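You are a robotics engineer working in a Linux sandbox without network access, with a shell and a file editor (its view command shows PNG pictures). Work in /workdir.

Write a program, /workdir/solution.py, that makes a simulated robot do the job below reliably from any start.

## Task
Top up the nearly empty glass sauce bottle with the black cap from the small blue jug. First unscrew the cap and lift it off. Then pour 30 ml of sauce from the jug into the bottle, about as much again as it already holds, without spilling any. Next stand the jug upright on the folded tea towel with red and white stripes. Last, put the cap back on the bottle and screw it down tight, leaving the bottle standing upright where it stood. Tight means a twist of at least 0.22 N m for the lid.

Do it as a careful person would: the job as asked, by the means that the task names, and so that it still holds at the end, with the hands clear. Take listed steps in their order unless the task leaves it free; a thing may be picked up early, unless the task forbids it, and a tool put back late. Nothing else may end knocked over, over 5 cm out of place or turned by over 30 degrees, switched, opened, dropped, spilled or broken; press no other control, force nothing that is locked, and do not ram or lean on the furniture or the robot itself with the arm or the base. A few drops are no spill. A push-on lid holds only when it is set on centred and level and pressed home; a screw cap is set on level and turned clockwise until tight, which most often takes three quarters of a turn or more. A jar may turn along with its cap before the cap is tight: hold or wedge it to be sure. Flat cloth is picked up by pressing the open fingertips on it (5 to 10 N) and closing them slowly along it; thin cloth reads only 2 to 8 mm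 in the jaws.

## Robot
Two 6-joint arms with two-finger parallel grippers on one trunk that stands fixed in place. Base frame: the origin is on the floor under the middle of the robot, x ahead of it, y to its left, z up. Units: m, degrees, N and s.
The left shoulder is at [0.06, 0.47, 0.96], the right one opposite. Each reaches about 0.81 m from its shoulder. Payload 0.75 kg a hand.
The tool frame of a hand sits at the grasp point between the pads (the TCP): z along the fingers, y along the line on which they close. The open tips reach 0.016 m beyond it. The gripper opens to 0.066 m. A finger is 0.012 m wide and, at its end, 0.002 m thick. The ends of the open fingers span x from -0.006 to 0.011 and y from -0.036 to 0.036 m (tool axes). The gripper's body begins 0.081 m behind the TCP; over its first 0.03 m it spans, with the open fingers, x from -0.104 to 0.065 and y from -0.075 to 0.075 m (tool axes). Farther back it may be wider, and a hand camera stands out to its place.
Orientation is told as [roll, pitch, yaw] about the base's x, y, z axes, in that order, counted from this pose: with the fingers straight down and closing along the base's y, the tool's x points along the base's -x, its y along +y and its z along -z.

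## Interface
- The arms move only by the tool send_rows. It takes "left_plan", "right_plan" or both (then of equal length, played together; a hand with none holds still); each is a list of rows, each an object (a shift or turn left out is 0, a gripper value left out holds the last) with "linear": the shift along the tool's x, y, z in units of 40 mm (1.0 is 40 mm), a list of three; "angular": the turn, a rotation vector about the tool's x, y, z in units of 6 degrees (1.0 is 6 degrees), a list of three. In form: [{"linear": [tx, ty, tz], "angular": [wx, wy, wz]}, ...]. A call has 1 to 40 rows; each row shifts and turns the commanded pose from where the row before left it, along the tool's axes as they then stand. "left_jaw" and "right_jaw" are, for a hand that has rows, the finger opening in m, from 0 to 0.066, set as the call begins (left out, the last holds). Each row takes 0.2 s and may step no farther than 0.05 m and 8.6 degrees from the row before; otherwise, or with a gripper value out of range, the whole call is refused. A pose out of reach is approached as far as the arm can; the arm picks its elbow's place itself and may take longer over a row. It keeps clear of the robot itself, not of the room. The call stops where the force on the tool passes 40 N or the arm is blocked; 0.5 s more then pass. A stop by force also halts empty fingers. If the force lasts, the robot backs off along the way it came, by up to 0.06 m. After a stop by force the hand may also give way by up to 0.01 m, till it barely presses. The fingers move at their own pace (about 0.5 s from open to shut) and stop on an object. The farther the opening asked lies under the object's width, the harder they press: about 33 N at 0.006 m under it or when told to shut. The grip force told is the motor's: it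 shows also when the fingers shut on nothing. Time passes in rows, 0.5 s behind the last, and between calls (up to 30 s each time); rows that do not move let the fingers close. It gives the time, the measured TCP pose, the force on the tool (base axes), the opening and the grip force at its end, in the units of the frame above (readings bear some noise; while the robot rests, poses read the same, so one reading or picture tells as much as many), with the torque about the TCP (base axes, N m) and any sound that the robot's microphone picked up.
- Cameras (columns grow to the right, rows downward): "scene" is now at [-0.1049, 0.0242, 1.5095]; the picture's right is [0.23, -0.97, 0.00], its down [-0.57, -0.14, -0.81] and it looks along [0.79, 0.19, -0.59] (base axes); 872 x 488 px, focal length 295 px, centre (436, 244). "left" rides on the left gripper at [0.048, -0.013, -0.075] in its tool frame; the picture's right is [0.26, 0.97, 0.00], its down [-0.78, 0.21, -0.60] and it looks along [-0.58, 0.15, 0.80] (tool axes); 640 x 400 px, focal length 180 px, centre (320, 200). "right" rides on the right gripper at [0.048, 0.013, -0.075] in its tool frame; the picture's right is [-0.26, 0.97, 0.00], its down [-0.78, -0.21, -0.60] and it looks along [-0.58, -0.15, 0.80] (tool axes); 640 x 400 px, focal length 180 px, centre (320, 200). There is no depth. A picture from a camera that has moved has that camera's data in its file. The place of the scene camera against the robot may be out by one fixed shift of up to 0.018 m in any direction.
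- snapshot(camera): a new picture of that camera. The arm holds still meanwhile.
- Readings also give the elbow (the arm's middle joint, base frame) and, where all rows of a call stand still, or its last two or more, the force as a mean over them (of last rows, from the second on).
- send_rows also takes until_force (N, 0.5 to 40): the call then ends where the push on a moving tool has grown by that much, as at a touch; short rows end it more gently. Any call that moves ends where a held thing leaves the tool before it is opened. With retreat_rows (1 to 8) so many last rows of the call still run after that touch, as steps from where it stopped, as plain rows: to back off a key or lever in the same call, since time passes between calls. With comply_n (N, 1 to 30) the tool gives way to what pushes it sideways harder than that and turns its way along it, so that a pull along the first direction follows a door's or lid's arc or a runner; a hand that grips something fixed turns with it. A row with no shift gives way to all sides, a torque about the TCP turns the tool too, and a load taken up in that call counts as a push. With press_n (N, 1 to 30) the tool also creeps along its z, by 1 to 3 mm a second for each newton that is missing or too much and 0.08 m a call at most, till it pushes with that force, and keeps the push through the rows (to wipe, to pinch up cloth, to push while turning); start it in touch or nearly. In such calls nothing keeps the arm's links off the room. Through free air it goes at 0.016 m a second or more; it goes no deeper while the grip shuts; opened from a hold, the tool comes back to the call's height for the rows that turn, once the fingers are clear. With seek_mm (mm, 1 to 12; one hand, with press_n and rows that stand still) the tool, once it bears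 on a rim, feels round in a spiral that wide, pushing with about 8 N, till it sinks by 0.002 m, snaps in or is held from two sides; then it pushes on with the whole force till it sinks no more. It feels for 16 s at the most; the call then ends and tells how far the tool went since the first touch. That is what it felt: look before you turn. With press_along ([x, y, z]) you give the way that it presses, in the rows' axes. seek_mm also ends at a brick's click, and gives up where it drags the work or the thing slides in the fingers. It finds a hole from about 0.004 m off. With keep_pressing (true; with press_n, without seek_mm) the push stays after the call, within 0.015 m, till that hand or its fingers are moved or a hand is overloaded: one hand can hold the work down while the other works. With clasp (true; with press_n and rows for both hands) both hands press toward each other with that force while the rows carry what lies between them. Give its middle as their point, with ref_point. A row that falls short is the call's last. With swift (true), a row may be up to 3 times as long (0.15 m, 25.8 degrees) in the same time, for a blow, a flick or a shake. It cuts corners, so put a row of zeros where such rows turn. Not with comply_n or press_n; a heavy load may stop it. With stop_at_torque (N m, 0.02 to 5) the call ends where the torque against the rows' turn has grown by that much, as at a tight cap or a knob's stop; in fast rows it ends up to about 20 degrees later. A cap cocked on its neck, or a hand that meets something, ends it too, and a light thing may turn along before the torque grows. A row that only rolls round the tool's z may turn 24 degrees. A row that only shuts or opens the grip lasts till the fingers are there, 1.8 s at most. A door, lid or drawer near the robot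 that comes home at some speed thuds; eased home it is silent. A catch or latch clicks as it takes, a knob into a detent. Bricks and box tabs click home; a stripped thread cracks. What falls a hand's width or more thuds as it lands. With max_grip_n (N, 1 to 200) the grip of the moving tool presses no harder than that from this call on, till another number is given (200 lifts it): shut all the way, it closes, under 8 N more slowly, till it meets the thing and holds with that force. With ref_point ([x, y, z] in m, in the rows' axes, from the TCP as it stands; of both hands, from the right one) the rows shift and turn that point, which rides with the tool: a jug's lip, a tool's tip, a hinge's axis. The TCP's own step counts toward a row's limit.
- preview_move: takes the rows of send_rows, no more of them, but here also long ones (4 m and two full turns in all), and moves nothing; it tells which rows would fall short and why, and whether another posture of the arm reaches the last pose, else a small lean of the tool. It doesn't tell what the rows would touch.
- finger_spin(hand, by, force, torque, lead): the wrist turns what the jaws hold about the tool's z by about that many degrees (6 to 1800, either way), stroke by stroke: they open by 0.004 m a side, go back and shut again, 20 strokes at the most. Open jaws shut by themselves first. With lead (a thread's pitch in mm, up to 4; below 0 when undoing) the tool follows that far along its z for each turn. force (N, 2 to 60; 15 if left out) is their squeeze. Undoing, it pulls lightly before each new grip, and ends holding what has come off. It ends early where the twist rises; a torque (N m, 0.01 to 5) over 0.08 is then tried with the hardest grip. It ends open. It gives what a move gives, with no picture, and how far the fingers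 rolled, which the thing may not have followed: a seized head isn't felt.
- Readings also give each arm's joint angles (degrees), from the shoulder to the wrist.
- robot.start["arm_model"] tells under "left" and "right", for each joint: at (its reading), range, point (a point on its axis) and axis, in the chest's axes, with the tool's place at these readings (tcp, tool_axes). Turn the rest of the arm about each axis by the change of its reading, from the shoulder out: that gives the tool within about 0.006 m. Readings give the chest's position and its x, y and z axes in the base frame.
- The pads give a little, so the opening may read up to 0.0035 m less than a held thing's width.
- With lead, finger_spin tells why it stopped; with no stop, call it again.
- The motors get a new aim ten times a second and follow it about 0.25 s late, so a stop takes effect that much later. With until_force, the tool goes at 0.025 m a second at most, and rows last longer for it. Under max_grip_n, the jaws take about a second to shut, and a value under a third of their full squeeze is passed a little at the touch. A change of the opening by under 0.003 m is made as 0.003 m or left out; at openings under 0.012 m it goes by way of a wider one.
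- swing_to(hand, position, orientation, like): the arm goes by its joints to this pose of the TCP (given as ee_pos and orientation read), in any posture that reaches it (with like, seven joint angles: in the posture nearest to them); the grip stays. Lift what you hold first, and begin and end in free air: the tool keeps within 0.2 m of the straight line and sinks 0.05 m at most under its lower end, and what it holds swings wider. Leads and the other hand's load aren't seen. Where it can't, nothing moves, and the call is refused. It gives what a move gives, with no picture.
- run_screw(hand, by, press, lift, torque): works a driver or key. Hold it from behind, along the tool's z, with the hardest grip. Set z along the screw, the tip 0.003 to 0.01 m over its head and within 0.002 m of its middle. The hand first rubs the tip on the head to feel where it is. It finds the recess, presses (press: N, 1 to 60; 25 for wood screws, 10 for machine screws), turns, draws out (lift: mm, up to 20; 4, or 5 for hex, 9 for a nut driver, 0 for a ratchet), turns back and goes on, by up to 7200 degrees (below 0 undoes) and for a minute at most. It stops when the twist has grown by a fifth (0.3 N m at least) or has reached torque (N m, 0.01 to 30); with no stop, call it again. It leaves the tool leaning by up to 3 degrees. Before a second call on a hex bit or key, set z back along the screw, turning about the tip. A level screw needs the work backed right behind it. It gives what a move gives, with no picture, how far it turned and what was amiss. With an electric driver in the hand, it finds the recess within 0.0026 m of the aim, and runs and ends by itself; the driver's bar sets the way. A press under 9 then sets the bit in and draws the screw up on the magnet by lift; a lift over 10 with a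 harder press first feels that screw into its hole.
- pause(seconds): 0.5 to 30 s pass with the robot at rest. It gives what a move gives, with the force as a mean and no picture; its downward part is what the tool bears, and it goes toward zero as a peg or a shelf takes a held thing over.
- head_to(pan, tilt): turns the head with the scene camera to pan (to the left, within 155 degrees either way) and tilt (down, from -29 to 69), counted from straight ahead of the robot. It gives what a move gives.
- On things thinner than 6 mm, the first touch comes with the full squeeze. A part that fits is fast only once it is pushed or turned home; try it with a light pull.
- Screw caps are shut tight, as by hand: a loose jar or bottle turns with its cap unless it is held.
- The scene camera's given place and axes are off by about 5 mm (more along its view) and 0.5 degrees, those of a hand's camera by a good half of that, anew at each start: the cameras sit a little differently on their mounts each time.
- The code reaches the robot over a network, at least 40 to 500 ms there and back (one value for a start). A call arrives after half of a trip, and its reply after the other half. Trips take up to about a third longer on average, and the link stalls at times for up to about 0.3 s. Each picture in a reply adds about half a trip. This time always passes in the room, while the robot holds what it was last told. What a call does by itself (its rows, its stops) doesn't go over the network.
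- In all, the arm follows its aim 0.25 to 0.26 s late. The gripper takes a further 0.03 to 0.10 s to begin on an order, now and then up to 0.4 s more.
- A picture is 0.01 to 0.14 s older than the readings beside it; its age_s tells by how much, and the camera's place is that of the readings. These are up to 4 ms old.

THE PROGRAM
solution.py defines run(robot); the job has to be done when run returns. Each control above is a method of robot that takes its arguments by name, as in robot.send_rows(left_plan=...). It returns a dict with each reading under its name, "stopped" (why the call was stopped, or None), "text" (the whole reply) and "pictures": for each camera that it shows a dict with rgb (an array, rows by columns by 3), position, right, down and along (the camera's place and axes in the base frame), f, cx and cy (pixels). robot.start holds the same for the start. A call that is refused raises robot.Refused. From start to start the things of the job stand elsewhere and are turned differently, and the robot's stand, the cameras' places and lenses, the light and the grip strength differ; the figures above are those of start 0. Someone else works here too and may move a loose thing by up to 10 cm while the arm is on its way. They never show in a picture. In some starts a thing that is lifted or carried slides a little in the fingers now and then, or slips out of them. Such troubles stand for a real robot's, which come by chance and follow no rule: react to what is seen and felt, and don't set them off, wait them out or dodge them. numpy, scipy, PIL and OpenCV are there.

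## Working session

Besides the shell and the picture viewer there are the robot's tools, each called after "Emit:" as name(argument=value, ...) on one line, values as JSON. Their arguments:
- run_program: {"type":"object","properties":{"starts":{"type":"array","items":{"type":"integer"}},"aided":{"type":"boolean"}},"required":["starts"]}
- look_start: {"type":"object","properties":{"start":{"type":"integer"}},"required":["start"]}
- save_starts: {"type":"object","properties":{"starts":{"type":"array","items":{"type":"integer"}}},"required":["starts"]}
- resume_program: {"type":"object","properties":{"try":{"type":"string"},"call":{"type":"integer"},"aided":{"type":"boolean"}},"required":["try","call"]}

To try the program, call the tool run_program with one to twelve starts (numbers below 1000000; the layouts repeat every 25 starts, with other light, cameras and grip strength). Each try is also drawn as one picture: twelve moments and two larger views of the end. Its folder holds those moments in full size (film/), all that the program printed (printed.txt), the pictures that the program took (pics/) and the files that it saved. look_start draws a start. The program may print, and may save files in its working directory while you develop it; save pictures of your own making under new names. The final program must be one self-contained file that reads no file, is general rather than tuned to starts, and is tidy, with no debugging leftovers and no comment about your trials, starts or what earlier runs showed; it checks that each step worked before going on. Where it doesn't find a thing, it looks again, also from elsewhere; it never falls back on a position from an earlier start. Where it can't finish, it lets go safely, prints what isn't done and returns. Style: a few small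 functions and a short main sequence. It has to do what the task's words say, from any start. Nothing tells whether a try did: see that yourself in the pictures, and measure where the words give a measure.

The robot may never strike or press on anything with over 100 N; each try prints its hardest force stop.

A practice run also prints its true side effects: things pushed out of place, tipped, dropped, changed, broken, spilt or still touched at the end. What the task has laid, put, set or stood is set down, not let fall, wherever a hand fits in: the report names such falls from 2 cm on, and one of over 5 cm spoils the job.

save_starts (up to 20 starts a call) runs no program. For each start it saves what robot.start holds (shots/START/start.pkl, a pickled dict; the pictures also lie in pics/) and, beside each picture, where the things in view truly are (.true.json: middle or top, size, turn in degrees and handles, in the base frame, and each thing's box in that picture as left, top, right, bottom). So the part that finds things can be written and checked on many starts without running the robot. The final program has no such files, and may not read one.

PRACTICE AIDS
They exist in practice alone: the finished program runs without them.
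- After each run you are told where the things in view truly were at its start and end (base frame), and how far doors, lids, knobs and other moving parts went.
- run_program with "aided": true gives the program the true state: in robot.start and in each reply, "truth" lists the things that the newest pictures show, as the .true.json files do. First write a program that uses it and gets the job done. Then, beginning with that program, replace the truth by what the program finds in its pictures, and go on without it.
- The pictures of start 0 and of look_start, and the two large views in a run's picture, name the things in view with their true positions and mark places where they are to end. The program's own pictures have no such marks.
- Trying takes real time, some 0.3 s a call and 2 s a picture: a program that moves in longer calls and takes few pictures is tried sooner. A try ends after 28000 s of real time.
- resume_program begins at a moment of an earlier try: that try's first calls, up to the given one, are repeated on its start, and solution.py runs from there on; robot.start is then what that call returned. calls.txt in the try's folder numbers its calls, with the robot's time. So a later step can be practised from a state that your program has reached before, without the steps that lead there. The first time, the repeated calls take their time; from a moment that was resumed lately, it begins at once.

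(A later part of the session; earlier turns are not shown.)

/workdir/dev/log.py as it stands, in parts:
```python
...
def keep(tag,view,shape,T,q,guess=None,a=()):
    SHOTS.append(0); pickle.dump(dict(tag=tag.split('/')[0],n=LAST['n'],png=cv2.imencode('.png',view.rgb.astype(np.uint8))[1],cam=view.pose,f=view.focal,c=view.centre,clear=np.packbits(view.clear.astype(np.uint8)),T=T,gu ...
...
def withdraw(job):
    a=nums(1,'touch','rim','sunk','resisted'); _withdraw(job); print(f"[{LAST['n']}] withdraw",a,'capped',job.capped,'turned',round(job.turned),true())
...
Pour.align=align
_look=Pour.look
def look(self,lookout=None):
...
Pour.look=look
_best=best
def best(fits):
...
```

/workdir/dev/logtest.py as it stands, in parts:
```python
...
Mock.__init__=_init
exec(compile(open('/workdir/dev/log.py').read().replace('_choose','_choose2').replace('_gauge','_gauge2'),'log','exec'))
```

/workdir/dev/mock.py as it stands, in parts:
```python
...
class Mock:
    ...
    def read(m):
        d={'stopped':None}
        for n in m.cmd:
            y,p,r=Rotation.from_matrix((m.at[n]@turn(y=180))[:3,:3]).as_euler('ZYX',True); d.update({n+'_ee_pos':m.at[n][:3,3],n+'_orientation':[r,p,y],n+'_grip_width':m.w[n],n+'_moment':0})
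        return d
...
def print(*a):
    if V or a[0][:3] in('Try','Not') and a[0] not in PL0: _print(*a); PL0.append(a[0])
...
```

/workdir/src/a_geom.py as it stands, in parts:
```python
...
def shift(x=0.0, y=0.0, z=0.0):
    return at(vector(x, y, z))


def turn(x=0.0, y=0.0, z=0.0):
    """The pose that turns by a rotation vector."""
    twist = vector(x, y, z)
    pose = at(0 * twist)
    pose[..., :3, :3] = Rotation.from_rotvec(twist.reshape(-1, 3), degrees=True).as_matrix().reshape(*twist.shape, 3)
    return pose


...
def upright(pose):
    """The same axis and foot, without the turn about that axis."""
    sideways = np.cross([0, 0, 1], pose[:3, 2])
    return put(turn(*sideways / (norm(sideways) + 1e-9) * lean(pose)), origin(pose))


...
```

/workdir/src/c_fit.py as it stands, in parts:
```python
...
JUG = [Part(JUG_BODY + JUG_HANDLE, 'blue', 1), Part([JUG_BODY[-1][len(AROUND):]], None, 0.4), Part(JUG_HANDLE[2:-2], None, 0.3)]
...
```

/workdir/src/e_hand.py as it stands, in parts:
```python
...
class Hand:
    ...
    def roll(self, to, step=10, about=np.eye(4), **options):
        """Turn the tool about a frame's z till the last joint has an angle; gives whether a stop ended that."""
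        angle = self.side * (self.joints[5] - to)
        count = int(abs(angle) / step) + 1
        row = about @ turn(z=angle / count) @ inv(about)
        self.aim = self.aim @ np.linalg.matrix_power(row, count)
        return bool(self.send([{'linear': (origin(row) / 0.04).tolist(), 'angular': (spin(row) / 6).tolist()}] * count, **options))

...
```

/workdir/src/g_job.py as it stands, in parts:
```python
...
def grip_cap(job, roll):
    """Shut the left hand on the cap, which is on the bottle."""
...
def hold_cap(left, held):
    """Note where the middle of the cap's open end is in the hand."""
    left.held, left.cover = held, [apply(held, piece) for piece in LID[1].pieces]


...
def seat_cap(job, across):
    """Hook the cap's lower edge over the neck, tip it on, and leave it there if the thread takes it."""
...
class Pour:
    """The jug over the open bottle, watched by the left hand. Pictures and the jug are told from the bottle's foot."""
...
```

```bash
cd /workdir; export OMP_NUM_THREADS=1 OPENBLAS_NUM_THREADS=1; python3 - <<'E'
s=open('dev/log.py').read()
a=s[s.index('_look=Pour.look'):s.index('_best=best')]
s=s.replace(a,'''_visit=Pour.visit
def visit(self,lookout):
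    v=_visit(self,lookout); keep('stereo',v,JUG,self.jug,0,inv(upright(self.bottle))@self.bottle); return v
Pour.visit=visit
''')
open('dev/log.py','w').write(s)
E
cat > dev/captest.py <<'E'

T0=time.time(); PERT=[np.eye(4)]
_cc=check_cap
def check_cap(left):
    _cc(left); hold_cap(left,left.held@PERT[0]); PERT[0]=np.eye(4)
def captest(job):
    """cap test"""
    rng=np.random.default_rng(int(abs(job.robot.start['pictures']['scene']['position'][0])*1e6))
    for cyc in range(3):
        if time.time()-T0>1050: break
        if job.capped:
            grip_cap(job,160); job.left.roll(160); withdraw(job)
            if job.capped: continue
        job.left.roll(-40); job.offsets=cycle((0,0.0015,-0.0015,0.003,-0.003))
        p=[np.zeros(3),rng.choice([-1,1],3)*[3,0,2],rng.choice([-1,1],3)*[1.5,2,0]][cyc]
        PERT[0]=shift(p[0]/1000,p[1]/1000)@turn(y=p[2]); print('CYCLE',cyc,p,round(time.time()-T0))
        for k in range(3):
            seat_cap(job,next(job.offsets))
            if job.capped or time.time()-T0>1400: break
    raise SystemExit
STEPS=[lift_bottle,captest]
_r=run
def run(robot):
    _r(robot); raise RuntimeError('partial test only')
E
timeout 100 python3 dev/mock.py "[7]" 2>&1 | tail -5; sed -n 1,30p dev/mock.py | cut -c1-200
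```

```text
Trying to put the cap back on and screw it tight: the cap did not go onto the neck.
Not done: put the cap back on and screw it tight; stand the bottle where it stood
== 7 calls 254 clock 789 26s off 142 yaw -35 movejug=0.27 jug[0.34 0.14]h0.165 takehan=0.52 standbot=0.31 pourpou=0.39[105,105,1,38] takehan=0.49 standtow=0.54 putdow=0.48
    screw_on:L-counter=-58(land254) screw_on:lfing-counter=-146(land254) screw_on:lfing-stamp=13(put_down/set_down/lower/climb216) screw_on:L-bottle=1(land245) screw_on:L-stamp=2(put_down/set_down/lower/land230)
import sys,os,json,pickle,time
from PIL import Image
for _f in ('a_geom','b_vis','c_fit','d_scene','e_hand','f_plan','g_job'): exec(compile(open(f'/workdir/src/{_f}.py').read(),f'/workdir/src/{_f}.py','exec'))
from scipy.spatial import cKDTree
from scipy.spatial.transform import Rotation
np.set_printoptions(suppress=True,linewidth=200,precision=3)
SOFT=eval(os.environ.get('SOFT','None'))
if SOFT is None: PLAY=PLAY*0; SAG=SAG*0
if os.environ.get('NOBRACE'): HEAVE=HEAVE*0; DROOP=DROOP*0
V='-v' in sys.argv
def load(f):
    d=json.load(open(f[:-4]+'.json')); d['rgb']=np.array(Image.open(f).convert('RGB')); return d
def dense(lo,hi,n=12): 
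    g=[np.linspace(a,b,max(2,int(abs(b-a)/n)+2)) for a,b in zip(lo,hi)]; return np.array(list(product(*g)))/1000
BODY=np.vstack([dense((-26,-75,-111),(27,75,-81)),dense((40,-25,-92),(62,25,-72)),dense((-110,-21,-140),(-70,21,-95)),dense((-70,-21,-125),(40,21,-85)),dense((-35,-35,-240),(35,35,-111))])
def fingers(w): return np.vstack([apply(shift(y=s*w/2),dense((-a,s*b,z0),(a,s*c,z1),8)) for s in(1,-1) for a,b,c,z0,z1 in((6,0,3,0,16),(12,2,12,-20,0),(22,5,26,-72,-25))])
PTS={'bottle':np.vstack([circle(z,np.interp(z,[0,84,110,134,168],[24,24,19.5,12,12]),AROUND[::2]) for z in np.arange(0,169,4)]),
 'jug':np.vstack([(1-t)*p[:48]+t*p[48:] for p in JUG_BODY for t in (0,.25,.5,.75,1)]+JUG_HANDLE+[circle(0,15)]),'cap':np.vstack([circle(z,14.6,AROUND[::2]) for z in (156,163,171)])}
class Mock:
    class Refused(Exception): pass
    def __init__(m,s):
        m.s=s; t=json.load(open(f'/workdir/shots/{s}/pics/000_scene.true.json'))['things']; g=lambda n:[x for x in t if x['name']==n][0]
        b,j,w=g('hot sauce bottle'),g('cream jug'),g('folded tea towel'); m.start=pickle.load(open(f'/workdir/shots/{s}/start.pkl','rb'))
        m.T={'bottle':shift(*b['centre'][:2],.915)@turn(z=b['yaw']-90),'jug':shift(*j['centre'][:2],.915)@turn(z=j['yaw']+180)@shift(.018)}; m.T['cap']=m.T['bottle'].copy(); m.T0=dict(m.T)
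        m.towel=shift(*w['centre'][:2],.915)@turn(z=w['yaw']); S=[]
        for x in t:
            if x['name'] in('date stamp','empty seltzer can','empty carton','folded tea towel','dirty plate'): S.append((x['name'][-5:],apply(shift(*x['centre'])@turn(z=x['yaw']),dense(-500*np.array(x
            if x['name']=='can crusher ram':
                S.append(('crusher',dense((-50,-50,0),(50,50,300))+[*x['centre'][:2],.915]))
                S+=[('carton',dense((-48,-48,0),(48,48,235))+[x['centre'][0]+.072,x['centre'][1]-.4-.115*k,.915]) for k in range(3)]
```

```bash
cd /workdir; sed -n 55,92p dev/mock.py | cut -c1-330; sed -n 108,140p dev/mock.py | cut -c1-260
```

```text
        n='left' if 'left_plan' in k else 'right'; o='right' if n=='left' else 'left'; side=1 if n=='left' else -1; jaw=k.get(n+'_jaw'); m.calls+=1; stopped=None; m.clock+=.8
        f=sys._getframe(1); names=[]
        while f.f_code.co_name not in('attempt','run'): names.append(f.f_code.co_name); f=f.f_back
        who='/'.join(x for x in names[-2::-1] if x not in('send','follow','wrapped'))+str(m.calls)
        if jaw: m.w[n]=jaw; m.hold[n]=None
        elif jaw==0:
            tcp=m.at[n][:3,3]; name=min(m.T,key=lambda x:norm(apply(m.T[x],PTS[x])-tcp,axis=1).min()); p=apply(inv(m.T[name]),tcp); name=name if name=='jug' else 'cap' if p[2]>.165 else 'bottle'; m.hold[n]=(name,inv(m.at[n])@m.T[name])
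            m.w[n]={'cap':.0286,'bottle':.046 if p[2]<.1 else .024,'jug':.009 if p[0]<-.045 else .06}[name]
        for row in k[n+'_plan']:
            q0=inverse(side,m.at[n]); m.clock+=.2; a=np.array(row.get('angular',[0,0,0]))*6; m.cmd[n]=m.cmd[n]@shift(*np.array(row.get('linear',[0,0,0]))*.04)@turn(*a); m.at[n]=m.cmd[n]; h=m.hold[n]
            if SOFT is not None:
                aim=inverse(side,shift(*np.array(SOFT)*[1,side,1]/1000)@m.cmd[n]); W={'jug':4.4,'bottle':2,'cap':0}[h[0]] if h else 0; play=PLAY*(1+W/4.4*np.array([0,.15,.15,0,0,0]))
                lever=norm(origin(m.at[n]-at(root(side)))[:2]); lev=np.array([0,lever/3,(lever-UPPER_ARM*np.sin(np.radians(q0[1]+CRANK)))/8,0,.3,0])
                for frac in (1,.8,.6,.4,.2,0):
                    mid=aim+SAG+W*frac*lev; q1=np.clip(mid+wrap(q0-mid),mid-play,mid+play); m.at[n]=forward(side,q1)
                    if not W or (m.at[n]@h[1])[2,3]>m.floor(m.at[n]@h[1]): break
                z=(mid-q1)/(play+1e-9); d=.303*np.sin(np.radians(q1[2]-CRANK)/2); F=abs(z[2]*3.2-z[1]*1.35)/d*(.7+.3*W/4.4); key=(m.step,n[0]+(h[0] if h else ''))
                if F>m.force.get(key,(0,))[0]: m.force[key]=(F,who+f'r{k[n+"_plan"].index(row)}e{q1[2]:.0f}')
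            if h and h[0]=='cap':
                c=inv(m.T['bottle'])@m.at[n]@h[1]; r=np.hypot(*apply(c,[0,0,.1558])[:2])
                if 'roll' in names and r<.004:
                    m.thread=np.clip(m.thread+a[2],-10,999); m.on=m.thread>0
                    if m.thread>280 and a[2]>0: stopped='torque'
                low=apply(c,[0,0,.1558])[2]; floor=.1665 if lean(c)>5 else .1585
                if m.on: m.at[n]=shift(*m.T['bottle'][:3,2]*(.1558-low))@m.at[n]
                elif r<.02 and low<floor: m.at[n]=shift(*m.T['bottle'][:3,2]*(floor-low))@m.at[n]
            elif h:
                T=m.at[n]@h[1]; q=apply(inv(m.towel),T[:3,3]); floor=.932 if abs(q[0])<.083 and abs(q[1])<.108 else .915
                if T[2,3]<floor: m.at[n]=shift(z=floor-T[2,3])@m.at[n]
            if h: m.T[h[0]]=m.at[n]@h[1]
            if m.on and not(m.hold['left'] and m.hold['left'][0]=='cap'): m.T['cap']=m.T['bottle']
            q=inverse(side,m.at[n]); e=np.r_[q-LOWEST,HIGHEST-q]; key=(m.step,n[0]+str(e.argmin()%6+1))
            if e.min()<m.lee.get(key,(1e9,))[0]: m.lee[key]=(e.min(),who)
            if q[2]<m.lee.get((m.step,n[0]+'elbow'),(1e9,))[0]+40: m.lee[(m.step,n[0]+'elbow')]=(q[2]-40,who)
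            dq=q-q0; need=62 if h and h[0]=='jug' else 47 if h and h[0]=='bottle' else 41
            if SOFT is None and dq[1]*dq[2]<0 and min(abs(dq[1:3]))>.05 and q[2]-need<m.lee.get((m.step,n[0]+'both'),(1e9,))[0]: m.lee[(m.step,n[0]+'both')]=(q[2]-need,who)
            m.level=max(m.level,24+(lean(m.T['jug'])-52)*4/1.51)
            def cloud(n):
    o=[(len(P),sample(view.clear,view.project(P)[None]).sum()) for _,P,_ in outlines(view,shape,T,3) if len(P)]; return sum(b for a,b in o)/max(1,sum(a for a,b in o))
def locate(view,shape,*a):
    T=framed(view)@which(shape); key=(M.step,shape[0].colour=='blue',sys._getframe(2).f_code.co_name); v=visible(view,shape,T); M.vis[key]=min(M.vis.get(key,1),v)
    if key[2] in('track','align'): M.vis[key+('lip',)]=min(M.vis.get(key+('lip',),1),sample(view.clear,view.project(apply(T,LIP))[None,None])[0,0])
    return T,.5
def search(view,shape,near=None): return shift(*M.off)@which(shape),.5
def fit(views,shape,*a):
    if shape is LID: return M.hold['left'][1]@shift(z=.1558)@turn(z=bearing((inv(M.hold['left'][1])@a[0])[:3,0])),.5
    if len(views)>1: M.vis[(M.step,True,'second')]=min(M.vis.get((M.step,True,'second'),1),visible(views[1],shape,framed(views[1])@which(shape)))
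    return framed(views[0])@which(shape),.5
_gauge=gauge
def gauge(*a): _gauge(*a); return M.level
def register(v,f): return 1.
def find_eye(view,tool,opening): return tool@{1:put(turn(-31.14,-23.99,72.45),np.array([.0482,-.0128,-.0747])),-1:put(turn(-25.67,-33.38,100.81),np.array([.0482,.0128,-.0747]))}[int(np.sign(tool[1,3]))]
_choose,_attempt,_print=choose,attempt,print
def choose(what,table,*choices):
    r=_choose(what,table,*choices); t=f"{what.split()[0][:5]}{what.split()[-1][:3]}={table.max():.2f}"+(str([int(x) for x in r]).replace(' ','') if what=='pour' else '')
    if t not in PL and (table.max()<.6 or what=='pour'): PL.append(t)
    if V: _print('plan',what,[x[:2,3] if isinstance(x,np.ndarray) else x for x in r],table.max())
    return r
_ph=plan_height
def plan_height(s,g,a,b):
    h=_ph(s,g,a,b); PL.append(f'jug{b[:2,3].round(2)}h{h}'); return h
def attempt(step,job): M.step=step.__name__; return _attempt(step,job)
def print(*a):
    if V or a[0][:3] in('Try','Not') and a[0] not in PL0: _print(*a); PL0.append(a[0])
if os.environ.get('EXTRA'): exec(os.environ['EXTRA'])
for s in eval(sys.argv[1]):
    M=Mock(s); M.vis={}; PL=[]; PL0=[]; t0=time.time(); run(M)
    d=inv(M.T0['bottle'])@M.T['bottle']
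    _print(f'== {s} calls {M.calls} clock {M.clock:.0f} {time.time()-t0:.0f}s off {norm(d[:3,3])*1000:.0f} yaw {spin(d)[2]:.0f}',*PL)
    if SOFT is not None: _print('  F',*[f'{k[0][:4]}:{k[1]}={v[0]:.0f}({v[1]})' for k,v in M.force.items() if v[0]>33 and (len(k[1])>1 or v[0]>40)])
    _print('   ',*[f'{k[0]}:{k[1]}={v[0]*1000:.0f}({v[1]})' for k,v in M.near.items() if v[0]<.018 and k[1] not in('jug-bottle','lfing-R') or v[0]<.004],*[f'{k[0]}:{k[1]}={v[0]:.0f}deg({v[1]})' for k,v in M.lee.items() if v[0]<-1],
```

```bash
cd /workdir; cat mk.sh; ls src dev; wc -l src/*; cat dev/captest.py
```

```text
#!/bin/bash
cd /workdir; cat src/a_geom.py > solution.py; for f in b_vis c_fit d_scene e_hand f_plan g_job; do printf '\n\n' >> solution.py; python3 -c "print(open('src/$f.py').read().strip())" >> solution.py; done
for f in "$@"; do cat dev/$f.py >> solution.py; done; python3 -m py_compile solution.py
dev:
S.py
arm0.py
bund.py
cache.py
captest.py
cfg.py
cons.py
crop.py
dbg.py
e1.py
e2.py
e3.py
e4.py
e5.py
e6.py
e7.py
e8.py
f1.py
f2.py
f3.py
f4.py
f5.py
f6.py
f7.py
feas.py
fing.py
fing2.py
fitfr.py
fitjug.py
g1.py
g2.py
g3.py
g4.py
g5.py
g6.py
g7.py
g8.py
g9.py
ga.py
gb.py
gc.py
gd.py
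ge.py
gf.py
gg.py
gh.py
gi.py
gj.py
gk.py
gmap.py
jugplans.pkl
k1.py
k10.py
k11.py
k12.py
k13.py
k14.py
k2.py
k3.py
k4.py
k5.py
k6.py
k7.py
k8.py
k9.py
layouts.py
lib0.py
log.py
logtest.py
loop.py
many.py
many2.py
mix.py
mock.py
mont.py
obs.py
old.py
p1.py
plot.py
pmap.py
pz.py
q1.py
rect.py
refit.py
replay.py
res.py
s1.py
s2.py
s3.py
s4.py
s5.py
s6.py
s7.py
sh.py
sub.py
t1.py
t2.py
t3.py
t4.py
t5.py
t6.py
t7.py
tmap.py
tplan.py
tplan2.py
tplan3.py
tr.py
tscene.py
var.py
vis0.py
vr.py
vz.py
w1.py
w2.py
x1.py
x2.py
x3.py
x4.py
x5.py
x6.py
x7.py
x8.py
x9.py
y1.py
y2.py
y3.py
y4.py
y5.py
z1.py
zoom.py

src:
a_geom.py
b_vis.py
c_fit.py
d_scene.py
e_hand.py
f_plan.py
g_job.py
  188 src/a_geom.py
  127 src/b_vis.py
  214 src/c_fit.py
   92 src/d_scene.py
  190 src/e_hand.py
  317 src/f_plan.py
  587 src/g_job.py
 1715 total

T0=time.time(); PERT=[np.eye(4)]
_cc=check_cap
def check_cap(left):
    _cc(left); hold_cap(left,left.held@PERT[0]); PERT[0]=np.eye(4)
def captest(job):
    """cap test"""
    rng=np.random.default_rng(int(abs(job.robot.start['pictures']['scene']['position'][0])*1e6))
    for cyc in range(3):
        if time.time()-T0>1050: break
        if job.capped:
            grip_cap(job,160); job.left.roll(160); withdraw(job)
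            if job.capped: continue
        job.left.roll(-40); job.offsets=cycle((0,0.0015,-0.0015,0.003,-0.003))
        p=[np.zeros(3),rng.choice([-1,1],3)*[3,0,2],rng.choice([-1,1],3)*[1.5,2,0]][cyc]
        PERT[0]=shift(p[0]/1000,p[1]/1000)@turn(y=p[2]); print('CYCLE',cyc,p,round(time.time()-T0))
        for k in range(3):
            seat_cap(job,next(job.offsets))
            if job.capped or time.time()-T0>1400: break
    raise SystemExit
STEPS=[lift_bottle,captest]
_r=run
def run(robot):
    _r(robot); raise RuntimeError('partial test only')
```

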